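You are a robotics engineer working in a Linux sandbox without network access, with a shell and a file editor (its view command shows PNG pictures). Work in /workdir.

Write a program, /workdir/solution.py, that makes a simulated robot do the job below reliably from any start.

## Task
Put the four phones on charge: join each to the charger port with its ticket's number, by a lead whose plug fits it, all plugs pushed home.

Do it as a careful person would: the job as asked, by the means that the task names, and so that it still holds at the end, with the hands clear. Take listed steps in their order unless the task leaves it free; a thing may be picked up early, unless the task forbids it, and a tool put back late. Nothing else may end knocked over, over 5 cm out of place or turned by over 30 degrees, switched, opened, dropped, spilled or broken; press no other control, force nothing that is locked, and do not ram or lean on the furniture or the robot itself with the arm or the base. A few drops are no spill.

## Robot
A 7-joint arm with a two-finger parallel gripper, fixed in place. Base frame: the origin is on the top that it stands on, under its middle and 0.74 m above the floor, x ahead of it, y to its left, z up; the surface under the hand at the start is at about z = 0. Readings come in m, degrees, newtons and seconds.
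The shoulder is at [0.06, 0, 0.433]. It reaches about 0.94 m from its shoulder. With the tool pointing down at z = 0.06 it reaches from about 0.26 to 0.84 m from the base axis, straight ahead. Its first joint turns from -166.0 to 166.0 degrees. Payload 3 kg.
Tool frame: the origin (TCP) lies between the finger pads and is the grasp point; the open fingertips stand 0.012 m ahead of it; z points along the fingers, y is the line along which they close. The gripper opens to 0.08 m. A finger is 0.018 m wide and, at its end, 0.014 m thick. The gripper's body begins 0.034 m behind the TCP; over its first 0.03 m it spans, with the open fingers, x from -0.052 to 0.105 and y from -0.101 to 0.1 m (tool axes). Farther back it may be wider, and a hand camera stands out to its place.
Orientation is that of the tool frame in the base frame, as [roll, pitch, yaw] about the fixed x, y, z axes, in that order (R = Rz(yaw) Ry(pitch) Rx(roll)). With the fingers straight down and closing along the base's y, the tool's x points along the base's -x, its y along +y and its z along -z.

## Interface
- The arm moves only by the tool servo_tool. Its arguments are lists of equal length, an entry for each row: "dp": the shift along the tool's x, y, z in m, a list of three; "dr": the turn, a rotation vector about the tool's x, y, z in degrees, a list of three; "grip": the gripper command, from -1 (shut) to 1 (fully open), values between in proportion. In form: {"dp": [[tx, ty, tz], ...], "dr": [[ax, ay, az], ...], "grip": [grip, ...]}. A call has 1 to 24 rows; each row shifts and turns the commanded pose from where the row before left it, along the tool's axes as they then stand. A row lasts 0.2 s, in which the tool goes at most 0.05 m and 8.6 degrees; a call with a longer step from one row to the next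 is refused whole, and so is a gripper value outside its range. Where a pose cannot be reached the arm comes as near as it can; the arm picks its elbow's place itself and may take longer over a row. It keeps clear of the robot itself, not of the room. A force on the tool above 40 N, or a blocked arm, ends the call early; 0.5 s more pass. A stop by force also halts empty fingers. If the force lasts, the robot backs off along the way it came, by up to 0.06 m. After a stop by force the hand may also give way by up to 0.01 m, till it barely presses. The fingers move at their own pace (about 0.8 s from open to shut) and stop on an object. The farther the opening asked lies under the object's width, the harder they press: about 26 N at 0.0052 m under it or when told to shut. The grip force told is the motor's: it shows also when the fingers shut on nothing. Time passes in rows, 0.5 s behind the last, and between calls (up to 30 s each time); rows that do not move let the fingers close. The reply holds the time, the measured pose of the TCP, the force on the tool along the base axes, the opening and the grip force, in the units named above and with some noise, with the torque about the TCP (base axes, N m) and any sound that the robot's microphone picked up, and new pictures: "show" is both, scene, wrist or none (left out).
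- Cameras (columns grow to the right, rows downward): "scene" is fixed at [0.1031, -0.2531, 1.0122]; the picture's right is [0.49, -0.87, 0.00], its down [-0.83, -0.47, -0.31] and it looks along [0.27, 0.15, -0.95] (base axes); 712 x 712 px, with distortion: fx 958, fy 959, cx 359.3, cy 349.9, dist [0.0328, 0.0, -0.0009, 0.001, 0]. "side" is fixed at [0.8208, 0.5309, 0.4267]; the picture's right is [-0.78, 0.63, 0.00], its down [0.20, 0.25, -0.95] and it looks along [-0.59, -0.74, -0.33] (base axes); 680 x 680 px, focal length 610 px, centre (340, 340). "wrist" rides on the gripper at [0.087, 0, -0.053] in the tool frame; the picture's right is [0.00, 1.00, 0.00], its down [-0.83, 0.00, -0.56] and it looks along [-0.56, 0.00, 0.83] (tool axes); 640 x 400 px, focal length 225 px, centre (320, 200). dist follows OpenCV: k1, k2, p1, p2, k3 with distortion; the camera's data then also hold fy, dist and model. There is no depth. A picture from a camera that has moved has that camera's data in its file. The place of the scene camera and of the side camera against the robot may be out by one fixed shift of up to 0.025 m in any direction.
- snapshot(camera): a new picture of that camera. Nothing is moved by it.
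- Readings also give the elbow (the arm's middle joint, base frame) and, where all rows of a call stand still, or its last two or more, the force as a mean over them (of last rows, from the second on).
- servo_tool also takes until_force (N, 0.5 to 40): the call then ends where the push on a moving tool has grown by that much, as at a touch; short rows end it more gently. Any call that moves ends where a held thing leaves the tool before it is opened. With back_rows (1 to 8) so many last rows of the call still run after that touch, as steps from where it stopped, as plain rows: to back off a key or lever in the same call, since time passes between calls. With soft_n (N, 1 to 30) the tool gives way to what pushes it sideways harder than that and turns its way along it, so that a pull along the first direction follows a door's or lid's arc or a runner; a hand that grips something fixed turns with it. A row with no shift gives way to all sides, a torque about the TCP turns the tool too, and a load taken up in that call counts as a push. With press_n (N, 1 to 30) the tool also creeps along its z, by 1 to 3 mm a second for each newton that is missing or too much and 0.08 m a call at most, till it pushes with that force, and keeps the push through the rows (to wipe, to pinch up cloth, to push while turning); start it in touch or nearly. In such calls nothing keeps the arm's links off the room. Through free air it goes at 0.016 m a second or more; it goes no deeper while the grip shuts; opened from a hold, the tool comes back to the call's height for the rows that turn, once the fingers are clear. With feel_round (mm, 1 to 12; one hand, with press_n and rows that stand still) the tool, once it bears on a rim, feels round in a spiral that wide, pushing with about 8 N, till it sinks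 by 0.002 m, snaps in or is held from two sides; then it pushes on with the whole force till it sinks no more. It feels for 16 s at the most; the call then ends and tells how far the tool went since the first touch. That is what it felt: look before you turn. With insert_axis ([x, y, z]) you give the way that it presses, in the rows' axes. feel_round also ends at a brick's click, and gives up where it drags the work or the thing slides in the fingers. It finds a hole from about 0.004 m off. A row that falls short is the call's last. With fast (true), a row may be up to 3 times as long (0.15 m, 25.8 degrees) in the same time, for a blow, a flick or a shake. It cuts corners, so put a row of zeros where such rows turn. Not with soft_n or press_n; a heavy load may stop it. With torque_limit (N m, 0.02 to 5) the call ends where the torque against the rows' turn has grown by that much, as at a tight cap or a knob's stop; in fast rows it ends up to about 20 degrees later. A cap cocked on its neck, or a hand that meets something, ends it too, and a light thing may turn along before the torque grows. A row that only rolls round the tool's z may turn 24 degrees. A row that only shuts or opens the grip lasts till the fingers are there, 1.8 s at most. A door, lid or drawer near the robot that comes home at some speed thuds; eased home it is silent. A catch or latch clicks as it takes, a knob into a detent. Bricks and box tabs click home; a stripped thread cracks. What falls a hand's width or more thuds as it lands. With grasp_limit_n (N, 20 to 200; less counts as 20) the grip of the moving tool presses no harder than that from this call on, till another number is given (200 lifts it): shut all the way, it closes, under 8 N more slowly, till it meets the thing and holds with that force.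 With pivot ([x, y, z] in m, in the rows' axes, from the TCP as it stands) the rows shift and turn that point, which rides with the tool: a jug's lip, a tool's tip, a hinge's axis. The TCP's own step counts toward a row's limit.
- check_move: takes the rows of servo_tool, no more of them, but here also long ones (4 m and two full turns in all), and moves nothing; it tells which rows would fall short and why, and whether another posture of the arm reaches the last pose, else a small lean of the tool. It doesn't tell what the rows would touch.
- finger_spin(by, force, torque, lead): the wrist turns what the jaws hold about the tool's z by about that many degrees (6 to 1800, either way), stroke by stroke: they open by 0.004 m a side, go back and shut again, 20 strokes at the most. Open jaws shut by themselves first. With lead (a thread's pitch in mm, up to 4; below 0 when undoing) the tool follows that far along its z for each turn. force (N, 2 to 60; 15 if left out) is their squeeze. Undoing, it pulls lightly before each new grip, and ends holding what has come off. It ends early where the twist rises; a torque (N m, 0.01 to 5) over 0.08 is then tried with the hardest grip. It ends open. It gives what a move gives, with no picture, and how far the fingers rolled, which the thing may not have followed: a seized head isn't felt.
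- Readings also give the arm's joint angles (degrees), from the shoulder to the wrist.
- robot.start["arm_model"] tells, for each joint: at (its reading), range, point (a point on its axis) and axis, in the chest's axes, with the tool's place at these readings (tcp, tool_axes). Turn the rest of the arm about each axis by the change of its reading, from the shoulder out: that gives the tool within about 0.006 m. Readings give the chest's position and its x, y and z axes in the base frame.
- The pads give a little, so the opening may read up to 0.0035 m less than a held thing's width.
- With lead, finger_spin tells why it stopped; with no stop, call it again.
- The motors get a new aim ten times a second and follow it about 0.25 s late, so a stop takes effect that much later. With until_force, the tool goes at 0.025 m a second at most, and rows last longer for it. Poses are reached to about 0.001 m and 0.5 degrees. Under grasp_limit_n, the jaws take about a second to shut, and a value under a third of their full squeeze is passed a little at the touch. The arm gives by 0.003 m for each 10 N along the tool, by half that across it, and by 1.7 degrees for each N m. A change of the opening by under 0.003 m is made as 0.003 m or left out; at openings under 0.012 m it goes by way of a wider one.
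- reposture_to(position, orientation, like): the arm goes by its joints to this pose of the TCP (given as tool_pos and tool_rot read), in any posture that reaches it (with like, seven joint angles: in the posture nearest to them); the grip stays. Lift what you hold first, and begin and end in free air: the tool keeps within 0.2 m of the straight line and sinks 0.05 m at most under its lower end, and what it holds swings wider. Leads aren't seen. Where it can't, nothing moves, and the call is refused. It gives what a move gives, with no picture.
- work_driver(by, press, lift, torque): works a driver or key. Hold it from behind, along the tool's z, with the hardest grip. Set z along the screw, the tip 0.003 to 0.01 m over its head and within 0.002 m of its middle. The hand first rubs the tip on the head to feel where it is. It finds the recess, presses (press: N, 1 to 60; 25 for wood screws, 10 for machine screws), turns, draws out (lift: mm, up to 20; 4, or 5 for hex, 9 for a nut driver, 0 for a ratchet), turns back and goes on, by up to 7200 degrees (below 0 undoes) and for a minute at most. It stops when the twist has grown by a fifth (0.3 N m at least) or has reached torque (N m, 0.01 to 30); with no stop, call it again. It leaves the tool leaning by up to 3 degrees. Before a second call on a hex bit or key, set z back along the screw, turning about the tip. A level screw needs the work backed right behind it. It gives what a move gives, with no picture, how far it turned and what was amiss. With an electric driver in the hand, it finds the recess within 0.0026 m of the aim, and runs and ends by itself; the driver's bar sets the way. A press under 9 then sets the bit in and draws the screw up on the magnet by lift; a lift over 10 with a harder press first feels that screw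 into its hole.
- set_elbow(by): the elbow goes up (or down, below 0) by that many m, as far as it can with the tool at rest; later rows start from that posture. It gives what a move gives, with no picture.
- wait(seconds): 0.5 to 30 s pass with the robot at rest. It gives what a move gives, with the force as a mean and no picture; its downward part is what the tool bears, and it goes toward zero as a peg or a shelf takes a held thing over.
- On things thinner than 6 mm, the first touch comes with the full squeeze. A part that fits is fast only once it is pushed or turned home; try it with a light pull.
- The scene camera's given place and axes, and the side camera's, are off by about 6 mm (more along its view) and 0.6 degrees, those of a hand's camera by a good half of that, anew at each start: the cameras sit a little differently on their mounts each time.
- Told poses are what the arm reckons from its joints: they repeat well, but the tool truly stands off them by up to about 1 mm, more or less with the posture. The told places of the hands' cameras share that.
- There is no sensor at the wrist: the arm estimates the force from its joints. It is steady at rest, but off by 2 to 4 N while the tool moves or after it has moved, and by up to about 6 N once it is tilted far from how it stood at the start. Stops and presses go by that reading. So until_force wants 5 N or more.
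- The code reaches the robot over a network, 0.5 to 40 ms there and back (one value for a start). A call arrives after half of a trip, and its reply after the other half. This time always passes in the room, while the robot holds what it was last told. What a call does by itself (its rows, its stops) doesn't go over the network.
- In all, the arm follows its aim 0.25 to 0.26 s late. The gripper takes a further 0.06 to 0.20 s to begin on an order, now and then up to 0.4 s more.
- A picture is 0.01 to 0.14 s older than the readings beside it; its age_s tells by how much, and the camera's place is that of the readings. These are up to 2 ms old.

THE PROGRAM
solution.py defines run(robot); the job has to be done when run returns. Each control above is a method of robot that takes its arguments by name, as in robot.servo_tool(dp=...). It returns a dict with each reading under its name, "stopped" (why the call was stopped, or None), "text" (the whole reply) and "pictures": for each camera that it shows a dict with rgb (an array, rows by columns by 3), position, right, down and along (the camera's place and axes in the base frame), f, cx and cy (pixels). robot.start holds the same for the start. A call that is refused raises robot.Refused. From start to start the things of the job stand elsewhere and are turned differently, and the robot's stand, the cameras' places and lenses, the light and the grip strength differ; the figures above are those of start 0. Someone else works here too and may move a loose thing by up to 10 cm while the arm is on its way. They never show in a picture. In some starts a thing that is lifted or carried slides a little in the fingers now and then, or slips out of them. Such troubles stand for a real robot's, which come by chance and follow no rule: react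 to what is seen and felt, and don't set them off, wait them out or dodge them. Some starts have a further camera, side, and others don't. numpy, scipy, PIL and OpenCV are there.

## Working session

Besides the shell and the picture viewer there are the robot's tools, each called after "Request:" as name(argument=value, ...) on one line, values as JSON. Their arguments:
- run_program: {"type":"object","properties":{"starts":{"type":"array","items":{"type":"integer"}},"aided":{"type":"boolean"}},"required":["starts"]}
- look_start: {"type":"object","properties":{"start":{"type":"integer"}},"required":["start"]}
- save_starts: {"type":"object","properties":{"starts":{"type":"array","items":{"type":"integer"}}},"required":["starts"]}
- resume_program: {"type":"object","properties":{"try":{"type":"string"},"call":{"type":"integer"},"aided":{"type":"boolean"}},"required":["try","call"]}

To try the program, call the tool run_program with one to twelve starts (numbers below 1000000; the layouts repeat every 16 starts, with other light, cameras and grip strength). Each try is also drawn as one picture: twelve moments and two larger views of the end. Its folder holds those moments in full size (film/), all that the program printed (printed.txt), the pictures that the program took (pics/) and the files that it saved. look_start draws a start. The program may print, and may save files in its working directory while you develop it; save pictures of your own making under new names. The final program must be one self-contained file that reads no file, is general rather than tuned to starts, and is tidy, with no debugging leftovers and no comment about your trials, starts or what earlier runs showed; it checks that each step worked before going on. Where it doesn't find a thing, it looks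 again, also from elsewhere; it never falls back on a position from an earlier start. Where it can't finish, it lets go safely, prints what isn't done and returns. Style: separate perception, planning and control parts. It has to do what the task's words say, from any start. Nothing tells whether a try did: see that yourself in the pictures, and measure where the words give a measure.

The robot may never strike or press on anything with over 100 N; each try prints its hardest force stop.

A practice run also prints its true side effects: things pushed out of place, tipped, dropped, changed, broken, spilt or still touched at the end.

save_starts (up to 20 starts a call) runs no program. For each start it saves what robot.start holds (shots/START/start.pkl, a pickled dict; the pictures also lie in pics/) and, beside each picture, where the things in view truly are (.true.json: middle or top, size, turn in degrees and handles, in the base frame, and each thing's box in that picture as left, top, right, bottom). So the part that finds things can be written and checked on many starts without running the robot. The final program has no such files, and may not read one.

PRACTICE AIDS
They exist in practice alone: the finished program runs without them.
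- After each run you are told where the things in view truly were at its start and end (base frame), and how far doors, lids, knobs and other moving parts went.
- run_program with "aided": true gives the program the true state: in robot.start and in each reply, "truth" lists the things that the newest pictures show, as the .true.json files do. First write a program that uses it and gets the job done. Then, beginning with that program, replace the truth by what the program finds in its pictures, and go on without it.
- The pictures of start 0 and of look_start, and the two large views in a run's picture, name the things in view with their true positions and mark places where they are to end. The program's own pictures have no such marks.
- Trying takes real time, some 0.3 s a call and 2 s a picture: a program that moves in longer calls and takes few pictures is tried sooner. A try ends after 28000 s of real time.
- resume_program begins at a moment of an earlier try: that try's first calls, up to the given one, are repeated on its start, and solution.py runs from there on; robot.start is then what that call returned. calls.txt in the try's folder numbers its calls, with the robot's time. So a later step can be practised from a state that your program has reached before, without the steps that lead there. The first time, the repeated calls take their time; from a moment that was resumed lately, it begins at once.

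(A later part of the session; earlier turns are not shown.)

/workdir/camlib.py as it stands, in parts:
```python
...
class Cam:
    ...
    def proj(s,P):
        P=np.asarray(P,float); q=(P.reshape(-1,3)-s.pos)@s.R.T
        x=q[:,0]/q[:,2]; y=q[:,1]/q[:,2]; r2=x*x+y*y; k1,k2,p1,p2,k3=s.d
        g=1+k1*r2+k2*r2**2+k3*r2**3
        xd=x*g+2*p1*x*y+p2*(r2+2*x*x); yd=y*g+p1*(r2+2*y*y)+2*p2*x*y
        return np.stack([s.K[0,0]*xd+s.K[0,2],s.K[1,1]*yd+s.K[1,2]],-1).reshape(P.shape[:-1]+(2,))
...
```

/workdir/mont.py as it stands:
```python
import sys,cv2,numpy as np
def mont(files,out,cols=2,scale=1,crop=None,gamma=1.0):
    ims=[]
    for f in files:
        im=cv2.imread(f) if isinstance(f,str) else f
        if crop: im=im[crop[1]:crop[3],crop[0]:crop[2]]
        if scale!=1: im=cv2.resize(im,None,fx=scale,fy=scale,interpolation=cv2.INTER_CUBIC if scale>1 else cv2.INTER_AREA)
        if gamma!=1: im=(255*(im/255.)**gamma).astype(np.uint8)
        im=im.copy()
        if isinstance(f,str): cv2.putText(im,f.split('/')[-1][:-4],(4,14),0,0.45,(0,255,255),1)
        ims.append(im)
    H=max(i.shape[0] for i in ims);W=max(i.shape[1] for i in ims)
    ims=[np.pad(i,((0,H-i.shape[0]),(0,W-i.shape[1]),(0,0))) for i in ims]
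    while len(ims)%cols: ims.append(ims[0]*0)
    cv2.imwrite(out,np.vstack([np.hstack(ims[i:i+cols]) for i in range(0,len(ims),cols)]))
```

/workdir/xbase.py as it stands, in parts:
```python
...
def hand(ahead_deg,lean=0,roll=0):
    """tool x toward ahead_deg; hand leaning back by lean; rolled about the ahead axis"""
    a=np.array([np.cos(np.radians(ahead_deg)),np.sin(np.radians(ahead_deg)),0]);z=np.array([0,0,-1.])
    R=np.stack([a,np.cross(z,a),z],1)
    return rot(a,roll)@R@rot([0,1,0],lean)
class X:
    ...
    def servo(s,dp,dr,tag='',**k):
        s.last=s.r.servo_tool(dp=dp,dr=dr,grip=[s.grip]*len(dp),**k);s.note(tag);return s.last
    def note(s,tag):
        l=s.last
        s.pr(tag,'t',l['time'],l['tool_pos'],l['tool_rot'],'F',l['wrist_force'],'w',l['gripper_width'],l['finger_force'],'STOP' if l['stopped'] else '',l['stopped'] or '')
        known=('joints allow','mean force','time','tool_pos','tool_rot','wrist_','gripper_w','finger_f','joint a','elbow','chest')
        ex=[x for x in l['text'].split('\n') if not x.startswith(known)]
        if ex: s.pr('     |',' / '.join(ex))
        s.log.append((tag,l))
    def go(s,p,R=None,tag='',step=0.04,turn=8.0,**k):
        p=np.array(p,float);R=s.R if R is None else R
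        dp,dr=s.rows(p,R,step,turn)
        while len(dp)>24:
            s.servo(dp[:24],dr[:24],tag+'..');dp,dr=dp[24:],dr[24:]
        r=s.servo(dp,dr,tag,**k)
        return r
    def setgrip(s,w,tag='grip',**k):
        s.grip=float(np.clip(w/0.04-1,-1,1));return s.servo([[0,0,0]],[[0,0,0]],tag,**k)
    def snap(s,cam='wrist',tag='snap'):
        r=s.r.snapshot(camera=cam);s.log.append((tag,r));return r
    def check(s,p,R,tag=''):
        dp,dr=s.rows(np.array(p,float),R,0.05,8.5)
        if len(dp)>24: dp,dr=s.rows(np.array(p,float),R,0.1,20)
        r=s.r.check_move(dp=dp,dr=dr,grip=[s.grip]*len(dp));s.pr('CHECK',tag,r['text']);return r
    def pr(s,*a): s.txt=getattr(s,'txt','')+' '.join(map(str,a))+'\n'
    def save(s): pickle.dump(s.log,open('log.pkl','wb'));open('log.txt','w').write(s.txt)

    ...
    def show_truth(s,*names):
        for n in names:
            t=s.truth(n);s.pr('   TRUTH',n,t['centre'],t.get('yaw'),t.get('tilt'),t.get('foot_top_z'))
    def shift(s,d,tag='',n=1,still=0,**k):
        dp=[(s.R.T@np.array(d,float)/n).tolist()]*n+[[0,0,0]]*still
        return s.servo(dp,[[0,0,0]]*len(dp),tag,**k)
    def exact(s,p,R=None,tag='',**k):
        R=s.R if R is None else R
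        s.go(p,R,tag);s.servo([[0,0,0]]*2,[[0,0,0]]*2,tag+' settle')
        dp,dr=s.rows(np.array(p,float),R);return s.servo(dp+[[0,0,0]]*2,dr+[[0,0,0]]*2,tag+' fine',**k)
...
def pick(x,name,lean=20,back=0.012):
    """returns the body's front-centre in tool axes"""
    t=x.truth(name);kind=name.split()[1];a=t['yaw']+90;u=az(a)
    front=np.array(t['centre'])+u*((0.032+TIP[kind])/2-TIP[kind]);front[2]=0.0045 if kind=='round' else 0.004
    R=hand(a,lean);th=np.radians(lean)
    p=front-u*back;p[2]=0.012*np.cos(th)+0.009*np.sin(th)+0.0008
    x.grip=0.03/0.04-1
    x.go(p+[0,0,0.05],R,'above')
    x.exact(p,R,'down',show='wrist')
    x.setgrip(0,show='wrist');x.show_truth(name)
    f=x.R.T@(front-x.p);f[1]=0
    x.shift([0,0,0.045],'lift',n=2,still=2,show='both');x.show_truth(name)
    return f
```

Request:
run_program(starts=[4], aided=true)

```text
start 4: the program ran to its end; ended at 278 s after 219 calls; force stops 2, the hardest at 40 N; side effects: none; picture: runs/004_start4/film.png
truly, at the start (base frame, m): black charging lead middle [0.697, 0.353, 0.002]; black wide plug middle [0.662, 0.235, 0.004], turned 176.0 degrees; black round plug middle [0.717, 0.229, 0.004], turned 176.0 degrees; white charging lead middle [0.508, 0.368, 0.002]; white wide plug middle [0.481, 0.248, 0.004], turned -179.0 degrees; white flat plug middle [0.537, 0.25, 0.004], turned -179.0 degrees; grey charging lead middle [0.324, 0.321, 0.002]; grey wide plug middle [0.371, 0.207, 0.004], turned -171.0 degrees; grey round plug middle [0.316, 0.196, 0.004], turned -171.0 degrees; orange charging lead middle [0.194, 0.396, 0.002]; orange wide plug middle [0.256, 0.29, 0.004], turned -163.0 degrees; orange flat plug middle [0.202, 0.274, 0.004], turned -163.0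 degrees; blue customer phone middle [0.558, 0.079, 0.035], turned 180.0 degrees; black customer phone middle [0.637, 0.066, 0.035], turned 180.0 degrees; red customer phone middle [0.322, 0.079, 0.035], turned 180.0 degrees; white customer phone middle [0.243, 0.066, 0.035], turned 180.0 degrees
truly, at the end (base frame, m): black charging lead middle [0.697, 0.353, 0.002]; black wide plug middle [0.662, 0.235, 0.004], turned 176.0 degrees; black round plug middle [0.717, 0.229, 0.004], turned 176.0 degrees; white charging lead middle [0.602, 0.301, 0.007]; white wide plug middle [0.482, 0.246, 0.004], turned 151.0 degrees; white flat plug middle [0.636, 0.151, 0.033], turned -179.0 degrees; grey charging lead middle [0.347, 0.264, 0.017]; grey wide plug middle [0.389, 0.147, 0.038], turned 180.0 degrees; grey round plug middle [0.322, 0.144, 0.035], turned 180.0 degrees; orange charging lead middle [0.194, 0.396, 0.002]; orange wide plug middle [0.256, 0.29, 0.004], turned -163.0 degrees; orange flat plug middle [0.202, 0.274, 0.004], turned -163.0 degrees; red customer phone middle [0.322, 0.079, 0.035], turned -180.0 degrees; white customer phone middle [0.243, 0.066, 0.035], turned 180.0 degrees; blue customer phone middle [0.558, 0.079, 0.035], turned 180.0 degrees; black customer phone middle [0.637, 0.066, 0.035], turned -180.0 degrees
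```

```bash
cd /workdir; grep -E "RES|TRUTH|\||STOP" $(ls -d runs/* | tail -1)/log.txt | sed 's/  */ /g' | cut -c1-260
```

```text
grip t 6.7 [0.537, 0.2498, 0.0149] [180.0, -20.2, -89.0] F [0.6, 1.3, 1.1] w 0.0236 0.1 STOP stopped in row 1: the force on the tool passed its limit at 40 N (the readings are from after the stop); the commanded pose is now the measured one
 | stops so far: 1, the hardest at 40 N / stopped in row 1: the force on the tool passed its limit at 40 N (the readings are from after the stop); the commanded pose is now the measured one
 TRUTH white flat plug [0.538, 0.25, 0.004] -179.0 90 [0.0, 0.008]
 | stops so far: 1, the hardest at 40 N
 TRUTH white flat plug [0.537, 0.251, 0.047] -179.0 90 [0.043, 0.051]
 | stops so far: 1, the hardest at 40 N
 | stops so far: 1, the hardest at 40 N
 | stops so far: 1, the hardest at 40 N
 TRUTH white flat plug [0.637, 0.184, 0.033] 179.0 90 [0.029, 0.037]
 | stops so far: 1, the hardest at 40 N
 | stops so far: 1, the hardest at 40 N
 | stops so far: 1, the hardest at 40 N
 | stops so far: 1, the hardest at 40 N
RES white flat plug 0 0 from [ 0. 7.6381 -0.0443] to [-0.8 4.9381 0.3557] depth 1.3 F [ 0.7 8.2 -0.3] None
 | stops so far: 1, the hardest at 40 N
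 | stops so far: 1, the hardest at 40 N
 | stops so far: 1, the hardest at 40 N
 | stops so far: 1, the hardest at 40 N
 | stops so far: 1, the hardest at 40 N
RES white flat plug 1 0 from [1.1 8.2381 0.6557] to [1.1 3.9381 0.9557] depth 2.3 F [-1.1 6.4 -0.6] None
 | stops so far: 1, the hardest at 40 N
 | stops so far: 1, the hardest at 40 N
 | stops so far: 1, the hardest at 40 N
 | stops so far: 1, the hardest at 40 N
 | stops so far: 1, the hardest at 40 N
RES white flat plug -1 0 from [-0.6 8.2381 -0.0443] to [-0.9 3.3381 -0.0443] depth 2.9 F [ 1.2 6.4 -0.5] None
 | stops so far: 1, the hardest at 40 N
 | stops so far: 1, the hardest at 40 N
 | stops so far: 1, the hardest at 40 N
 | stops so far: 1, the hardest at 40 N
 | stops so far: 1, the hardest at 40 N
RES white flat plug 0 1 from [0.5 8.1381 1.4557] to [-0.4 2.9381 0.8557] depth 3.3 F [ 0.7 5.7 -1.2] None
 | stops so far: 1, the hardest at 40 N
 | stops so far: 1, the hardest at 40 N
 | stops so far: 1, the hardest at 40 N
 | stops so far: 1, the hardest at 40 N
 | stops so far: 1, the hardest at 40 N
RES white flat plug 0 -1 from [ 0.2 8.2381 -1.7443] to [ 0. 3.1381 -1.0443] depth 3.1 F [-0.9 4.5 -1.5] None
 | stops so far: 1, the hardest at 40 N
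 | stops so far: 1, the hardest at 40 N
 | stops so far: 1, the hardest at 40 N
 | stops so far: 1, the hardest at 40 N
 | stops so far: 1, the hardest at 40 N
RES white flat plug 2 0 from [ 2. 8.4381 -0.0443] to [ 2. 4.6381 -0.0443] depth 1.6 F [-0.5 7.4 -0.4] None
 | stops so far: 1, the hardest at 40 N
 | stops so far: 1, the hardest at 40 N
 | stops so far: 1, the hardest at 40 N
 | stops so far: 1, the hardest at 40 N
 | stops so far: 1, the hardest at 40 N
RES white flat plug -2 0 from [-2.8 7.7381 0.4557] to [-2.5 4.5381 0.4557] depth 1.7 F [-0.2 6.8 -0.4] None
 | stops so far: 1, the hardest at 40 N
 | stops so far: 1, the hardest at 40 N
 | stops so far: 1, the hardest at 40 N
 | stops so far: 1, the hardest at 40 N
 | stops so far: 1, the hardest at 40 N
RES white flat plug 0 2 from [0.2 8.4381 1.7557] to [0.2 4.7381 2.3557] depth 1.5 F [ 0.7 6.7 -1.3] None
 | stops so far: 1, the hardest at 40 N
 | stops so far: 1, the hardest at 40 N
 | stops so far: 1, the hardest at 40 N
 | stops so far: 1, the hardest at 40 N
 | stops so far: 1, the hardest at 40 N
RES white flat plug 0 -2 from [ 0.2 8.3381 -1.3443] to [-0.1 3.3381 -1.4443] depth 2.9 F [ 0.9 4.1 -0.1] None
 | stops so far: 1, the hardest at 40 N
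 | stops so far: 1, the hardest at 40 N
 | stops so far: 1, the hardest at 40 N
 | stops so far: 1, the hardest at 40 N
 | stops so far: 1, the hardest at 40 N
RES white flat plug 3 0 from [ 3.2 8.3381 -0.4443] to [2.9 4.5381 0.7557] depth 1.7 F [0.3 6.9 0.4] None
 | stops so far: 1, the hardest at 40 N
 | stops so far: 1, the hardest at 40 N
 | stops so far: 1, the hardest at 40 N
 | stops so far: 1, the hardest at 40 N
 | stops so far: 1, the hardest at 40 N
RES white flat plug 0 3 from [-0.5 8.5381 2.7557] to [-0.3 4.9381 3.6557] depth 1.3 F [ 0.5 7.3 -0.1] None
 | stops so far: 1, the hardest at 40 N
 | stops so far: 1, the hardest at 40 N
 | stops so far: 1, the hardest at 40 N
 | stops so far: 1, the hardest at 40 N
 TRUTH white flat plug [0.637, 0.184, 0.034] -180.0 100 [0.026, 0.041]
 | stops so far: 1, the hardest at 40 N
 | stops so far: 1, the hardest at 40 N
 | stops so far: 1, the hardest at 40 N
RES feel t 96.5 [0.6369, 0.1472, 0.0446] [179.8, -16.6, -88.5] F [0.2, 1.3, -0.4] w 0.0109 28.3 STOP stopped in row 6: it sank and bears again, or is held from two sides; the commanded pose is now the measured one
 | the tool went since the first touch: [-0.0029, -0.0052, -0.0042] / stops so far: 1, the hardest at 40 N / stopped in row 6: it sank and bears again, or is held from two sides; the commanded pose is now the measured one
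 TRUTH white flat plug [0.637, 0.15, 0.032] -179.0 100 [0.025, 0.039]
RES off [-0.1 -0.4619 -1.3443]
 | stops so far: 1, the hardest at 40 N
 | stops so far: 1, the hardest at 40 N
 TRUTH white flat plug [0.636, 0.151, 0.033] -179.0 96 [0.027, 0.039]
 | stops so far: 1, the hardest at 40 N
down t 102.2 [0.315, 0.1983, 0.0147] [179.6, -20.1, -80.8] F [-0.4, 1.3, 0.7] w 0.0298 0.0 STOP stopped in row 2: the force on the tool passed its limit at 40 N (the readings are from after the stop); the commanded pose is now the measured one
 | stops so far: 2, the hardest at 40 N / stopped in row 2: the force on the tool passed its limit at 40 N (the readings are from after the stop); the commanded pose is now the measured one
 | stops so far: 2, the hardest at 40 N
 | stops so far: 2, the hardest at 40 N
 | stops so far: 2, the hardest at 40 N
 TRUTH grey round plug [0.316, 0.196, 0.005] -171.0 90 [0.0, 0.009]
 | stops so far: 2, the hardest at 40 N
 TRUTH grey round plug [0.316, 0.196, 0.05] -171.0 90 [0.046, 0.055]
 | stops so far: 2, the hardest at 40 N
 | stops so far: 2, the hardest at 40 N
 | stops so far: 2, the hardest at 40 N
 TRUTH grey round plug [0.322, 0.178, 0.035] 180.0 90 [0.03, 0.039]
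 | stops so far: 2, the hardest at 40 N
 | stops so far: 2, the hardest at 40 N
 | stops so far: 2, the hardest at 40 N
 | stops so far: 2, the hardest at 40 N
RES grey round plug 0 0 from [-0.2 16.4011 -0.1593] to [0.1 9.6011 0.5407] depth 4.4 F [ 0.5 2.3 -0.9] None
 | stops so far: 2, the hardest at 40 N
 | stops so far: 2, the hardest at 40 N
 | stops so far: 2, the hardest at 40 N
 | stops so far: 2, the hardest at 40 N
 | stops so far: 2, the hardest at 40 N
RES grey round plug 1 0 from [ 1.1 15.8011 0.7407] to [0.9 9.8011 0.5407] depth 4.2 F [-0.1 2.8 0. ] None
 | stops so far: 2, the hardest at 40 N
 | stops so far: 2, the hardest at 40 N
 | stops so far: 2, the hardest at 40 N
 | stops so far: 2, the hardest at 40 N
 | stops so far: 2, the hardest at 40 N
RES grey round plug -1 0 from [-0.6 15.8011 -0.1593] to [-0.5 9.4011 0.2407] depth 4.6 F [-0.7 2.6 0. ] None
 | stops so far: 2, the hardest at 40 N
 | stops so far: 2, the hardest at 40 N
 | stops so far: 2, the hardest at 40 N
 | stops so far: 2, the hardest at 40 N
 | stops so far: 2, the hardest at 40 N
RES grey round plug 0 1 from [-0.4 16.8011 1.7407] to [-0.8 9.9011 1.3407] depth 4.1 F [-0.3 2.6 -0.9] None
 | stops so far: 2, the hardest at 40 N
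 | stops so far: 2, the hardest at 40 N
 | stops so far: 2, the hardest at 40 N
 | stops so far: 2, the hardest at 40 N
 | stops so far: 2, the hardest at 40 N
RES grey round plug 0 -1 from [ 0.8 16.1011 -0.9593] to [ 0.5 10.1011 0.1407] depth 3.9 F [-1.5 3. 3.4] None
 | stops so far: 2, the hardest at 40 N
 | stops so far: 2, the hardest at 40 N
 | stops so far: 2, the hardest at 40 N
 | stops so far: 2, the hardest at 40 N
 | stops so far: 2, the hardest at 40 N
RES grey round plug 2 0 from [ 1.9 16.2011 0.0407] to [ 2.2 13.6011 1.0407] depth 0.4 F [-1.1 10.4 -0.7] None
 | stops so far: 2, the hardest at 40 N
 | stops so far: 2, the hardest at 40 N
 | stops so far: 2, the hardest at 40 N
 | stops so far: 2, the hardest at 40 N
 | stops so far: 2, the hardest at 40 N
RES grey round plug -2 0 from [-2.2 15.5011 -0.0593] to [-0.7 9.4011 0.3407] depth 4.6 F [ 3.4 3.3 -1.1] None
 | stops so far: 2, the hardest at 40 N
 | stops so far: 2, the hardest at 40 N
 | stops so far: 2, the hardest at 40 N
 | stops so far: 2, the hardest at 40 N
 | stops so far: 2, the hardest at 40 N
RES grey round plug 0 2 from [ 0.3 16.4011 1.5407] to [ 0.8 13.9011 3.1407] depth 0.1 F [ 1.2 12.2 0.1] None
 | stops so far: 2, the hardest at 40 N
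 | stops so far: 2, the hardest at 40 N
 | stops so far: 2, the hardest at 40 N
 | stops so far: 2, the hardest at 40 N
 | stops so far: 2, the hardest at 40 N
RES grey round plug 0 -2 from [-0.3 15.9011 -1.4593] to [ 0.1 10.0011 -0.3593] depth 4.0 F [0.4 3.4 3.8] None
 | stops so far: 2, the hardest at 40 N
 | stops so far: 2, the hardest at 40 N
 | stops so far: 2, the hardest at 40 N
 | stops so far: 2, the hardest at 40 N
 | stops so far: 2, the hardest at 40 N
RES grey round plug 3 0 from [ 2.9 15.7011 0.4407] to [ 3.1 13.6011 1.2407] depth 0.4 F [ 0. 12.5 -0.3] None
 | stops so far: 2, the hardest at 40 N
 | stops so far: 2, the hardest at 40 N
 | stops so far: 2, the hardest at 40 N
 | stops so far: 2, the hardest at 40 N
 | stops so far: 2, the hardest at 40 N
RES grey round plug 0 3 from [-0.2 15.7011 2.6407] to [ 0.3 13.6011 3.3407] depth 0.4 F [-2.7 14.5 -0.9] None
 | stops so far: 2, the hardest at 40 N
 | stops so far: 2, the hardest at 40 N
 | stops so far: 2, the hardest at 40 N
 | stops so far: 2, the hardest at 40 N
 TRUTH grey round plug [0.322, 0.179, 0.035] -180.0 91 [0.031, 0.04]
 | stops so far: 2, the hardest at 40 N
 | stops so far: 2, the hardest at 40 N
 | stops so far: 2, the hardest at 40 N
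RES feel t 186.9 [0.3228, 0.1468, 0.0459] [-179.8, -16.9, -90.1] F [-0.8, 1.8, -0.1] w 0.0084 28.1 STOP stopped in row 6: it sank and bears again, or is held from two sides; the commanded pose is now the measured one
 | the tool went since the first touch: [-0.002, -0.014, -0.0017] / heard: snap / stops so far: 2, the hardest at 40 N / stopped in row 6: it sank and bears again, or is held from two sides; the commanded pose is now the measured one
 TRUTH grey round plug [0.323, 0.144, 0.036] 180.0 89 [0.031, 0.04]
RES off [ 0.8 -0.0989 0.8407]
 | stops so far: 2, the hardest at 40 N
 | stops so far: 2, the hardest at 40 N
 TRUTH grey round plug [0.322, 0.144, 0.035] 180.0 90 [0.031, 0.04]
 | stops so far: 2, the hardest at 40 N
 | stops so far: 2, the hardest at 40 N
 | stops so far: 2, the hardest at 40 N
 | stops so far: 2, the hardest at 40 N
 | stops so far: 2, the hardest at 40 N
 TRUTH grey wide plug [0.371, 0.207, 0.004] -173.0 90 [0.0, 0.008]
 | stops so far: 2, the hardest at 40 N
 TRUTH grey wide plug [0.371, 0.206, 0.049] -173.0 90 [0.044, 0.053]
 | stops so far: 2, the hardest at 40 N
 | stops so far: 2, the hardest at 40 N
 | stops so far: 2, the hardest at 40 N
 TRUTH grey wide plug [0.389, 0.181, 0.039] -180.0 90 [0.035, 0.043]
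 | stops so far: 2, the hardest at 40 N
 | stops so far: 2, the hardest at 40 N
 | stops so far: 2, the hardest at 40 N
 | stops so far: 2, the hardest at 40 N
RES grey wide plug 0 0 from [ 0.6 11.2632 0.0422] to [0.2 7.2632 0.2422] depth 1.7 F [-1.7 8.1 0.8] None
 | stops so far: 2, the hardest at 40 N
 | stops so far: 2, the hardest at 40 N
 | stops so far: 2, the hardest at 40 N
 | stops so far: 2, the hardest at 40 N
 | stops so far: 2, the hardest at 40 N
RES grey wide plug 1 0 from [ 0.9 11.3632 0.3422] to [0.1 7.1632 0.2422] depth 1.8 F [-1.9 8.2 -2.3] None
 | stops so far: 2, the hardest at 40 N
 | stops so far: 2, the hardest at 40 N
 | stops so far: 2, the hardest at 40 N
 | stops so far: 2, the hardest at 40 N
 | stops so far: 2, the hardest at 40 N
RES grey wide plug -1 0 from [-0.9 11.3632 -0.0578] to [-0.5 6.9632 0.5422] depth 2.0 F [ 3. 8.8 -2.7] None
 | stops so far: 2, the hardest at 40 N
 | stops so far: 2, the hardest at 40 N
 | stops so far: 2, the hardest at 40 N
 | stops so far: 2, the hardest at 40 N
 | stops so far: 2, the hardest at 40 N
RES grey wide plug 0 1 from [ 0.5 10.8632 0.8422] to [0.4 6.8632 0.4422] depth 2.1 F [-1.5 9.4 -2.3] None
 | stops so far: 2, the hardest at 40 N
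 | stops so far: 2, the hardest at 40 N
 | stops so far: 2, the hardest at 40 N
 | stops so far: 2, the hardest at 40 N
 | stops so far: 2, the hardest at 40 N
RES grey wide plug 0 -1 from [ 0.5 10.8632 -1.1578] to [ 0.2 6.0632 -0.5578] depth 2.9 F [-0.8 7.8 -1.5] None
 | stops so far: 2, the hardest at 40 N
 | stops so far: 2, the hardest at 40 N
 | stops so far: 2, the hardest at 40 N
 | stops so far: 2, the hardest at 40 N
 | stops so far: 2, the hardest at 40 N
RES grey wide plug 2 0 from [ 2.3 11.1632 -0.0578] to [2. 9.4632 0.3422] depth -0.5 F [-1.1 14.1 -3.3] None
 | stops so far: 2, the hardest at 40 N
 | stops so far: 2, the hardest at 40 N
 | stops so far: 2, the hardest at 40 N
 | stops so far: 2, the hardest at 40 N
 | stops so far: 2, the hardest at 40 N
RES grey wide plug -2 0 from [-2.1 10.8632 -0.0578] to [-1.4 9.4632 0.1422] depth -0.5 F [-0.5 14.2 -3.2] None
 | stops so far: 2, the hardest at 40 N
 | stops so far: 2, the hardest at 40 N
 | stops so far: 2, the hardest at 40 N
 | stops so far: 2, the hardest at 40 N
 | stops so far: 2, the hardest at 40 N
RES grey wide plug 0 2 from [ 0. 10.6632 1.7422] to [0.1 9.5632 2.0422] depth -0.6 F [-0.8 14.6 -3. ] None
 | stops so far: 2, the hardest at 40 N
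 | stops so far: 2, the hardest at 40 N
 | stops so far: 2, the hardest at 40 N
 | stops so far: 2, the hardest at 40 N
 | stops so far: 2, the hardest at 40 N
RES grey wide plug 0 -2 from [ 0.1 10.9632 -2.6578] to [ 0.3 6.8632 -1.8578] depth 2.1 F [-1.1 8.2 -0.6] None
 | stops so far: 2, the hardest at 40 N
 | stops so far: 2, the hardest at 40 N
 | stops so far: 2, the hardest at 40 N
 | stops so far: 2, the hardest at 40 N
 | stops so far: 2, the hardest at 40 N
RES grey wide plug 3 0 from [ 3. 11.6632 0.3422] to [3. 9.2632 0.4422] depth -0.3 F [-0.9 14.3 -3.1] None
 | stops so far: 2, the hardest at 40 N
 | stops so far: 2, the hardest at 40 N
 | stops so far: 2, the hardest at 40 N
 | stops so far: 2, the hardest at 40 N
 | stops so far: 2, the hardest at 40 N
RES grey wide plug 0 3 from [ 0.1 10.5632 2.5422] to [-0.7 9.2632 3.9422] depth -0.3 F [-1.4 14.3 -1. ] None
 | stops so far: 2, the hardest at 40 N
 | stops so far: 2, the hardest at 40 N
 | stops so far: 2, the hardest at 40 N
 | stops so far: 2, the hardest at 40 N
 TRUTH grey wide plug [0.389, 0.181, 0.038] 180.0 96 [0.032, 0.045]
 | stops so far: 2, the hardest at 40 N
 | stops so far: 2, the hardest at 40 N
 | stops so far: 2, the hardest at 40 N
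RES feel t 275.4 [0.3893, 0.1474, 0.0498] [179.5, -17.4, -89.9] F [0.4, 0.9, -0.7] w 0.0149 27.5 STOP stopped in row 6: it sank and bears again, or is held from two sides; the commanded pose is now the measured one
 | the tool went since the first touch: [-0.0017, -0.009, -0.0027] / heard: snap / stops so far: 2, the hardest at 40 N / stopped in row 6: it sank and bears again, or is held from two sides; the commanded pose is now the measured one
 TRUTH grey wide plug [0.389, 0.147, 0.038] 180.0 92 [0.033, 0.043]
RES off [ 0.3 0.2632 -0.4578]
 | stops so far: 2, the hardest at 40 N
 | stops so far: 2, the hardest at 40 N
 TRUTH grey wide plug [0.389, 0.147, 0.038] 180.0 92 [0.033, 0.043]
```

```bash
cd /workdir
python3 - <<'E'
s=open('/workdir/xbase.py').read()
s=s.replace("known=('joints allow',","known=('stops so far','stopped in','joints allow',")
s=s.replace("p[2]=0.012*np.cos(th)+0.009*np.sin(th)+0.0008","p[2]=0.012*np.cos(th)+0.009*np.sin(th)+0.0018")
s=s.replace("""    x.exact(p,R,'down',show='wrist')""","""    x.go(p+[0,0,0.004],R,'pre');x.exact(p,R,'down',show='wrist')""")
open('/workdir/xbase.py','w').write(s)
E
cat > x4.py <<'E'
def push(x,n,tag):
    x.shift(-n*0.03,tag,n=15,until_force=20,show='wrist')
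def run(robot):
    x=X(robot)
    try:
        O=np.array([0.39,0.085,0]);n=np.array([0,1.,0]);name='white flat plug'
        R=hand(-90,10);port=O+[0.197,0,0.035]
        f=pick(x,name,lean=10,back=0.013)
        home=port-R@f
        x.exact(home+n*0.009,R,'near');x.snap('side');x.show_truth(name)
        push(x,n,'push');x.pr('off',(x.p-home)*1000);x.snap('side');x.show_truth(name,'black customer phone')
        x.shift(n*0.005,'relax',still=1)
        x.setgrip(0.024)
        x.shift([0,0.01,0.04],'lift',n=2,still=1,show='wrist');x.snap('side');x.show_truth(name,'black customer phone')
        best=None
        for roll in (34,-34):
            R=hand(-90,15,roll)
            if R[0,2]<0: break
        g=n*0.020-R[:,2]*0.008
        x.go(port+g-R[:,2]*0.03,R,'over')
        x.exact(port+g,R,'regrip',show='wrist');x.snap('side')
        x.setgrip(0,show='wrist');x.snap('side');x.show_truth(name,'black customer phone')
        for i in range(5):
            x.shift(n*0.003,'pull',still=1)
        x.shift(n*0.02,'pull',n=2,still=1,show='wrist');x.snap('side');x.show_truth(name,'black customer phone')
        port2=O+[-0.197,0,0.035]
        x.shift([0,0.01,0.03],'up',n=1)
        x.go(port2+g+[0.08,0.05,0.03],R,'carry',show='wrist');x.show_truth(name)
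        x.check(port2+g+n*0.03,R,'a');x.check(port2+g-n*0.003,R,'b')
        x.go(port2+g+n*0.03+[0.01,0,0.01],R,'pre',step=0.02)
        x.exact(port2+g+n*0.009,R,'near',show='both');x.snap('side');x.show_truth(name)
        push(x,n,'push');x.pr('off',(x.p-port2-g)*1000);x.snap('side');x.show_truth(name,'white customer phone')
        x.shift(n*0.005,'relax',still=1)
        x.setgrip(0.022)
        x.shift(-R[:,2]*0.03,'lift',n=2,still=1);x.shift([0.08,0.04,0.05],'lift',n=3,still=1,show='both');x.snap('side');x.show_truth(name,'white customer phone')
    finally: x.save()
E
cat xbase.py x4.py > solution.py
```

```text
(no output)
```

Request:
run_program(starts=[11], aided=true)

```text
start 11: the program ran to its end; ended at 42 s after 47 calls; force stops 0; side effects: none; picture: runs/005_start11/film.png
truly, at the start (base frame, m): black charging lead middle [0.612, 0.351, 0.002]; black wide plug middle [0.596, 0.229, 0.004], turned -175.0 degrees; black round plug middle [0.652, 0.232, 0.004], turned -175.0 degrees; white charging lead middle [0.506, 0.277, 0.002]; white wide plug middle [0.466, 0.16, 0.004], turned 174.0 degrees; white flat plug middle [0.522, 0.156, 0.004], turned 174.0 degrees; grey charging lead middle [0.414, 0.316, 0.002]; grey wide plug middle [0.404, 0.193, 0.004], turned 162.0 degrees; grey round plug middle [0.35, 0.208, 0.004], turned 162.0 degrees; orange charging lead middle [0.24, 0.366, 0.002]; orange wide plug middle [0.254, 0.244, 0.004], turned 173.0 degrees; orange flat plug middle [0.198, 0.251, 0.004], turned 173.0 degrees; blue customer phone middle [0.508, 0.029, 0.035], turned 180.0 degrees; red customer phone middle [0.272, 0.029, 0.035], turned 180.0 degrees; black customer phone middle [0.587,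 0.016, 0.035], turned 180.0 degrees; white customer phone middle [0.193, 0.016, 0.035], turned 180.0 degrees
truly, at the end (base frame, m): black charging lead middle [0.612, 0.351, 0.002]; black wide plug middle [0.596, 0.229, 0.004], turned -175.0 degrees; black round plug middle [0.652, 0.232, 0.004], turned -175.0 degrees; white charging lead middle [0.306, 0.233, 0.007]; white wide plug middle [0.445, 0.15, 0.005], turned 31.0 degrees; white flat plug middle [0.167, 0.128, 0.004], turned -48.0 degrees; grey charging lead middle [0.413, 0.316, 0.002]; grey wide plug middle [0.404, 0.193, 0.004], turned 163.0 degrees; grey round plug middle [0.35, 0.208, 0.004], turned 162.0 degrees; orange charging lead middle [0.24, 0.366, 0.002]; orange wide plug middle [0.254, 0.244, 0.004], turned 173.0 degrees; orange flat plug middle [0.198, 0.251, 0.004], turned 173.0 degrees; red customer phone middle [0.272, 0.029, 0.035], turned 180.0 degrees; white customer phone middle [0.193, 0.016, 0.035], turned 180.0 degrees; blue customer phone middle [0.508, 0.029, 0.035], turned 180.0 degrees; black customer phone middle [0.587, 0.016, 0.035], turned 180.0 degrees
```

```bash
cd /workdir; cat $(ls -d runs/* | tail -1)/log.txt | grep -v settle| sed 's/  */ /g' | cut -c1-230; ls $(ls -d runs/* | tail -1)/pics/*.png | xargs -n1 basename | tr '\n' ' '
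```

```text
above t 2.8 [0.522, 0.1561, 0.0649] [179.9, -10.1, -95.7] F [0.7, -0.5, 0.0] w 0.0295 0.1 
pre t 3.6 [0.5224, 0.1566, 0.0191] [180.0, -10.1, -96.0] F [0.4, 0.7, 0.1] w 0.0295 0.1 
down t 4.3 [0.5215, 0.1556, 0.0151] [180.0, -9.6, -96.4] F [0.5, 0.4, 0.0] w 0.0295 0.1 
down fine t 6.4 [0.5224, 0.1557, 0.0163] [180.0, -10.2, -96.2] F [0.2, 1.6, 0.0] w 0.0295 0.0 
grip t 7.3 [0.5224, 0.1557, 0.0162] [180.0, -10.2, -96.3] F [0.3, 1.7, 0.0] w 0.0108 35.9 
 TRUTH white flat plug [0.523, 0.156, 0.004] 174.0 90 [0.0, 0.008]
lift t 8.6 [0.5221, 0.1558, 0.0606] [-179.8, -10.1, -96.2] F [0.5, 0.6, -0.4] w 0.0108 35.9 
 TRUTH white flat plug [0.523, 0.156, 0.048] 174.0 90 [0.044, 0.052]
near t 9.7 [0.5878, 0.1065, 0.0477] [179.7, -9.8, -89.9] F [0.7, 1.0, 0.2] w 0.0108 36.0 
near fine t 11.7 [0.5872, 0.1066, 0.0466] [-179.8, -9.9, -90.0] F [1.1, 0.7, -0.1] w 0.0108 35.4 
 TRUTH white flat plug [0.588, 0.107, 0.034] 180.0 90 [0.03, 0.038]
push t 14.5 [0.5867, 0.0972, 0.047] [-179.6, -9.5, -89.9] F [1.4, 2.5, -1.0] w 0.0108 35.7 STOP stopped in row 11: the force on the tool changed by as much as was asked; the commanded pose now lies on the row's line, as far along 
 | heard: snap
off [-0.3 -0.4029 -0.2441]
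 TRUTH white flat plug [0.587, 0.097, 0.035] 180.0 91 [0.031, 0.039]
 TRUTH black customer phone [0.587, 0.016, 0.035] -180.0 0 [0.028, 0.042]
relax t 15.4 [0.587, 0.0985, 0.0466] [179.7, -10.2, -90.0] F [0.7, -4.6, 1.2] w 0.0108 36.0 
grip t 16.9 [0.5869, 0.0985, 0.0465] [179.7, -10.2, -90.0] F [1.2, 0.8, 0.0] w 0.0238 0.1 
lift t 18.0 [0.5867, 0.1122, 0.087] [179.9, -10.2, -90.0] F [0.7, 0.3, 0.1] w 0.0238 0.2 
 TRUTH white flat plug [0.587, 0.098, 0.035] 180.0 92 [0.03, 0.039]
 TRUTH black customer phone [0.587, 0.016, 0.035] -180.0 0 [0.028, 0.042]
over t 19.6 [0.6078, 0.1142, 0.066] [145.2, -12.0, -81.6] F [-1.8, -0.6, 0.1] w 0.0238 0.1 
regrip t 20.3 [0.5914, 0.1077, 0.0413] [145.1, -12.5, -81.5] F [0.1, -0.2, 0.3] w 0.0238 0.1 
regrip fine t 22.3 [0.5912, 0.1067, 0.041] [145.1, -12.5, -81.5] F [0.0, 0.1, 0.2] w 0.0238 0.0 
grip t 23.4 [0.5911, 0.1067, 0.041] [145.1, -12.5, -81.5] F [-0.8, -0.1, 0.5] w 0.0094 36.1 
 TRUTH white flat plug [0.587, 0.098, 0.035] -179.0 92 [0.029, 0.04]
 TRUTH black customer phone [0.587, 0.016, 0.035] 180.0 0 [0.028, 0.042]
pull t 24.3 [0.5912, 0.1067, 0.0409] [145.0, -12.7, -81.6] F [-1.5, -5.7, 1.3] w 0.0094 36.5 
pull t 25.2 [0.5914, 0.1076, 0.0408] [144.9, -12.9, -81.6] F [-2.2, -9.8, 1.8] w 0.0092 36.0 
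pull t 26.1 [0.5912, 0.1093, 0.0408] [144.9, -13.0, -81.6] F [-0.7, -11.5, 1.6] w 0.0092 35.9 
pull t 27.1 [0.592, 0.1187, 0.0417] [145.1, -12.5, -81.5] F [0.2, 0.2, -0.3] w 0.0092 35.7 
 | heard: pop
pull t 27.9 [0.5912, 0.122, 0.0415] [145.1, -12.5, -81.5] F [-0.5, -0.1, -0.9] w 0.0092 36.0 
pull t 29.1 [0.5912, 0.1422, 0.0412] [145.1, -12.5, -81.5] F [0.1, 0.2, -0.6] w 0.0092 36.3 
 TRUTH white flat plug [0.587, 0.134, 0.035] -179.0 91 [0.029, 0.04]
 TRUTH black customer phone [0.587, 0.016, 0.035] 180.0 0 [0.028, 0.042]
up t 29.8 [0.5906, 0.1518, 0.0703] [145.1, -12.5, -81.5] F [-0.6, -0.1, -1.4] w 0.0092 36.3 
carry t 31.9 [0.2774, 0.157, 0.072] [145.2, -12.5, -81.5] F [0.0, 0.8, 0.2] w 0.0092 36.6 
 TRUTH white flat plug [0.273, 0.149, 0.065] -179.0 92 [0.06, 0.071]
CHECK a every row is in reach
CHECK b every row is in reach
pre t 33.2 [0.2077, 0.1365, 0.0518] [145.2, -12.5, -81.5] F [0.6, -0.2, 0.4] w 0.0092 36.0 
near t 33.9 [0.197, 0.1159, 0.0414] [144.7, -12.4, -81.4] F [-0.5, -0.8, -0.1] w 0.0092 36.2 
near fine t 35.9 [0.1972, 0.1163, 0.0407] [145.3, -12.0, -81.5] F [-0.6, -1.3, -0.1] w 0.0092 35.8 
 TRUTH white flat plug [0.193, 0.108, 0.034] -179.0 91 [0.029, 0.039]
push t 37.9 [0.1972, 0.1107, 0.0409] [145.3, -11.9, -81.6] F [-0.3, 0.0, -0.4] w 0.009 36.2 STOP stopped in row 7: the force on the tool changed by as much as was asked; the commanded pose now lies on the row's line, as far along 
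off [-0.1211 3.6294 -0.5063]
 TRUTH white flat plug [0.193, 0.103, 0.034] -178.0 93 [0.028, 0.04]
 TRUTH white customer phone [0.193, 0.016, 0.035] 180.0 0 [0.028, 0.042]
relax t 38.8 [0.1977, 0.1149, 0.0406] [145.3, -12.0, -81.6] F [-0.1, -1.0, 0.2] w 0.009 36.3 
grip t 39.9 [0.1977, 0.1149, 0.0406] [145.3, -12.0, -81.6] F [-0.1, -1.0, 0.3] w 0.022 0.0 
lift t 41.0 [0.2135, 0.1232, 0.0648] [145.3, -12.0, -81.6] F [-0.1, 0.4, -0.2] w 0.022 0.1 
lift t 42.3 [0.2932, 0.1641, 0.1153] [145.3, -12.0, -81.6] F [-0.5, 0.5, -0.2] w 0.022 0.1 
 TRUTH white flat plug [0.167, 0.128, 0.004] -48.0 90 [0.0, 0.008]
 TRUTH white customer phone [0.193, 0.016, 0.035] 180.0 0 [0.028, 0.042]
000_scene.png 000_side.png 000_wrist.png 006_wrist.png 007_wrist.png 008_scene.png 008_wrist.png 012_side.png 013_wrist.png 015_side.png 018_wrist.png 019_side.png 024_wrist.png 025_side.png 026_wrist.png 027_side.png 034_wrist.png 035_side.png 037_wrist.png 044_scene.png 044_wrist.png 045_side.png 046_wrist.png 047_side.png 052_scene.png 052_wrist.png 053_side.png 
```

```bash
cd /workdir; python3 -c "
from mont import *
d='runs/005_start11/pics/'
mont([d+f'{i:03d}_wrist.png' for i in [13,24,26,34,37,44,46,8]],'dbg/a.png',cols=4,crop=(265,210,375,350),scale=3,gamma=0.6)
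from camlib import *
log=pickle.load(open('runs/005_start11/log.pkl','rb'))
c=Cam(log[-1][1]['pictures']['side'])
ims=[]
for i,p in [(27,[0.587,0.1,0.04]),(47,[0.22,0.1,0.04])]:
    u,v=c.proj(p).astype(int);im=cv2.imread(d+f'{i:03d}_side.png')[v-60:v+40,u-82:u+83];ims.append(cv2.resize(im,None,fx=4,fy=4,interpolation=cv2.INTER_CUBIC))
b=(255*(np.hstack(ims)/255.)**0.7).astype(np.uint8)
cv2.imwrite('dbg/a.png',np.vstack([cv2.imread('dbg/a.png'),b]))
"
```

```text
(no output)
```

View /workdir/dbg/a.png

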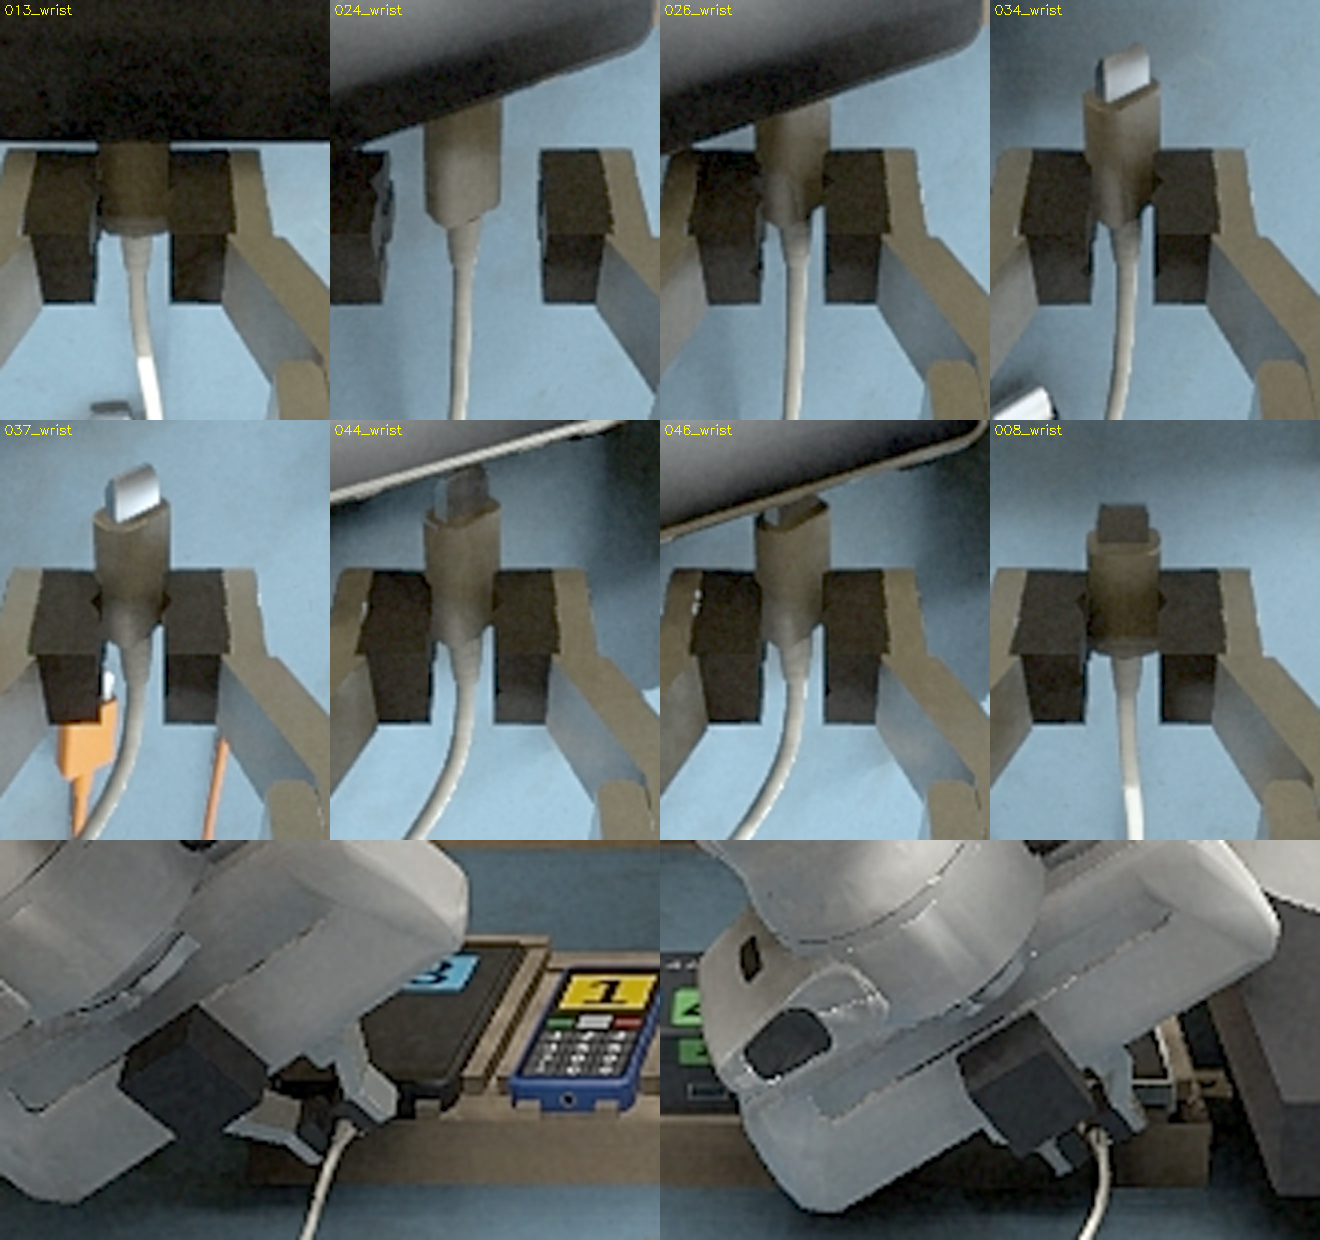

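```bash
cd /workdir
sed -n 14,22p runs/005_start11/calls.txt | cut -c1-150
cat > x5.py <<'E'
def push(x,n,tag,F=16):
    x.shift(-n*0.024,tag,n=12,until_force=F)
def run(robot):
    x=X(robot);x.grip=0.024/0.04-1
    try:
        O=np.array([0.39,0.085,0]);n=np.array([0,1.,0]);name='white flat plug'
        port=O+[0.197,0,0.035]
        for roll,lean,yg,d in [(34,3,0.0325,0.006),(34,10,0.0325,0.007),(24,15,0.019,0.005),(34,15,0.019,0.005)]:
            x.pr('VARIANT',roll,lean,yg,d)
            R=hand(-90,lean,-roll)
            g=n*yg-R[:,2]*d
            x.go(port+g-R[:,2]*0.02,R,'over')
            x.exact(port+g,R,'regrip',show='wrist')
            x.setgrip(0,show='wrist');x.show_truth(name)
            p0=x.p;R0=x.R
            x.shift(n*0.035,'pull',n=8,still=2,show='wrist');x.show_truth(name)
            x.r.wait(seconds=3);x.shift([0,0,0],'waited',show='wrist');x.show_truth(name)
            x.exact(p0+n*0.009,R0,'near')
            push(x,n,'push');x.pr('off',(x.p-p0)*1000);x.snap();x.show_truth(name)
            if x.last.get('heard')!='snap':
                x.servo([[0,0,0]]*6,[[0,0,0]]*6,'feel',press_n=18,feel_round=4,insert_axis=(x.R.T@-n).tolist(),show='wrist');x.show_truth(name)
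                if x.last.get('heard')!='snap': return
            x.setgrip(0.020)
            x.shift(-R[:,2]*0.02,'lift',n=1,still=1,show='wrist');x.show_truth(name)
    finally: x.save()
E
cat xbase.py x5.py > solution.py
```

```text
14 15.4 s servo_tool
15 16.9 s servo_tool
16 18.0 s servo_tool
17 18.0 s snapshot
18 19.6 s servo_tool
19 20.3 s servo_tool
20 21.2 s servo_tool
21 22.3 s servo_tool
22 22.3 s snapshot
```

Request:
resume_program(try="005_start11", call=16, aided=true)

```text
start 11: the program ran to its end; ended at 89 s after 44 calls; force stops 0; side effects: ch white lead b is still touched; picture: runs/006_start11/film.png
truly, at the start (base frame, m): black charging lead middle [0.612, 0.351, 0.002]; black wide plug middle [0.596, 0.229, 0.004], turned -175.0 degrees; black round plug middle [0.652, 0.232, 0.004], turned -175.0 degrees; white charging lead middle [0.506, 0.277, 0.002]; white wide plug middle [0.466, 0.16, 0.004], turned 174.0 degrees; white flat plug middle [0.522, 0.156, 0.004], turned 174.0 degrees; grey charging lead middle [0.414, 0.316, 0.002]; grey wide plug middle [0.404, 0.193, 0.004], turned 162.0 degrees; grey round plug middle [0.35, 0.208, 0.004], turned 162.0 degrees; orange charging lead middle [0.24, 0.366, 0.002]; orange wide plug middle [0.254, 0.244, 0.004], turned 173.0 degrees; orange flat plug middle [0.198, 0.251, 0.004], turned 173.0 degrees; blue customer phone middle [0.508, 0.029, 0.035], turned 180.0 degrees; red customer phone middle [0.272, 0.029, 0.035], turned 180.0 degrees; black customer phone middle [0.587, 0.016, 0.035], turned 180.0 degrees; white customer phone middle [0.193, 0.016, 0.035], turned 180.0 degrees
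truly, at the end (base frame, m): black charging lead middle [0.612, 0.351, 0.002]; black wide plug middle [0.596, 0.229, 0.004], turned -175.0 degrees; black round plug middle [0.652, 0.232, 0.004], turned -175.0 degrees; white charging lead middle [0.549, 0.242, 0.007]; white wide plug middle [0.466, 0.16, 0.004], turned 165.0 degrees; white flat plug middle [0.583, 0.103, 0.034], turned -160.0 degrees; grey charging lead middle [0.414, 0.316, 0.002]; grey wide plug middle [0.404, 0.193, 0.004], turned 162.0 degrees; grey round plug middle [0.35, 0.208, 0.004], turned 162.0 degrees; orange charging lead middle [0.24, 0.366, 0.002]; orange wide plug middle [0.254, 0.244, 0.004], turned 173.0 degrees; orange flat plug middle [0.198, 0.251, 0.004], turned 173.0 degrees; black customer phone middle [0.587, 0.016, 0.038], turned -180.0 degrees; blue customer phone middle [0.508, 0.029, 0.035], turned 180.0 degrees; red customer phone middle [0.272, 0.029, 0.035], turned 180.0 degrees; white customer phone middle [0.193, 0.016, 0.035], turned 180.0 degrees
```

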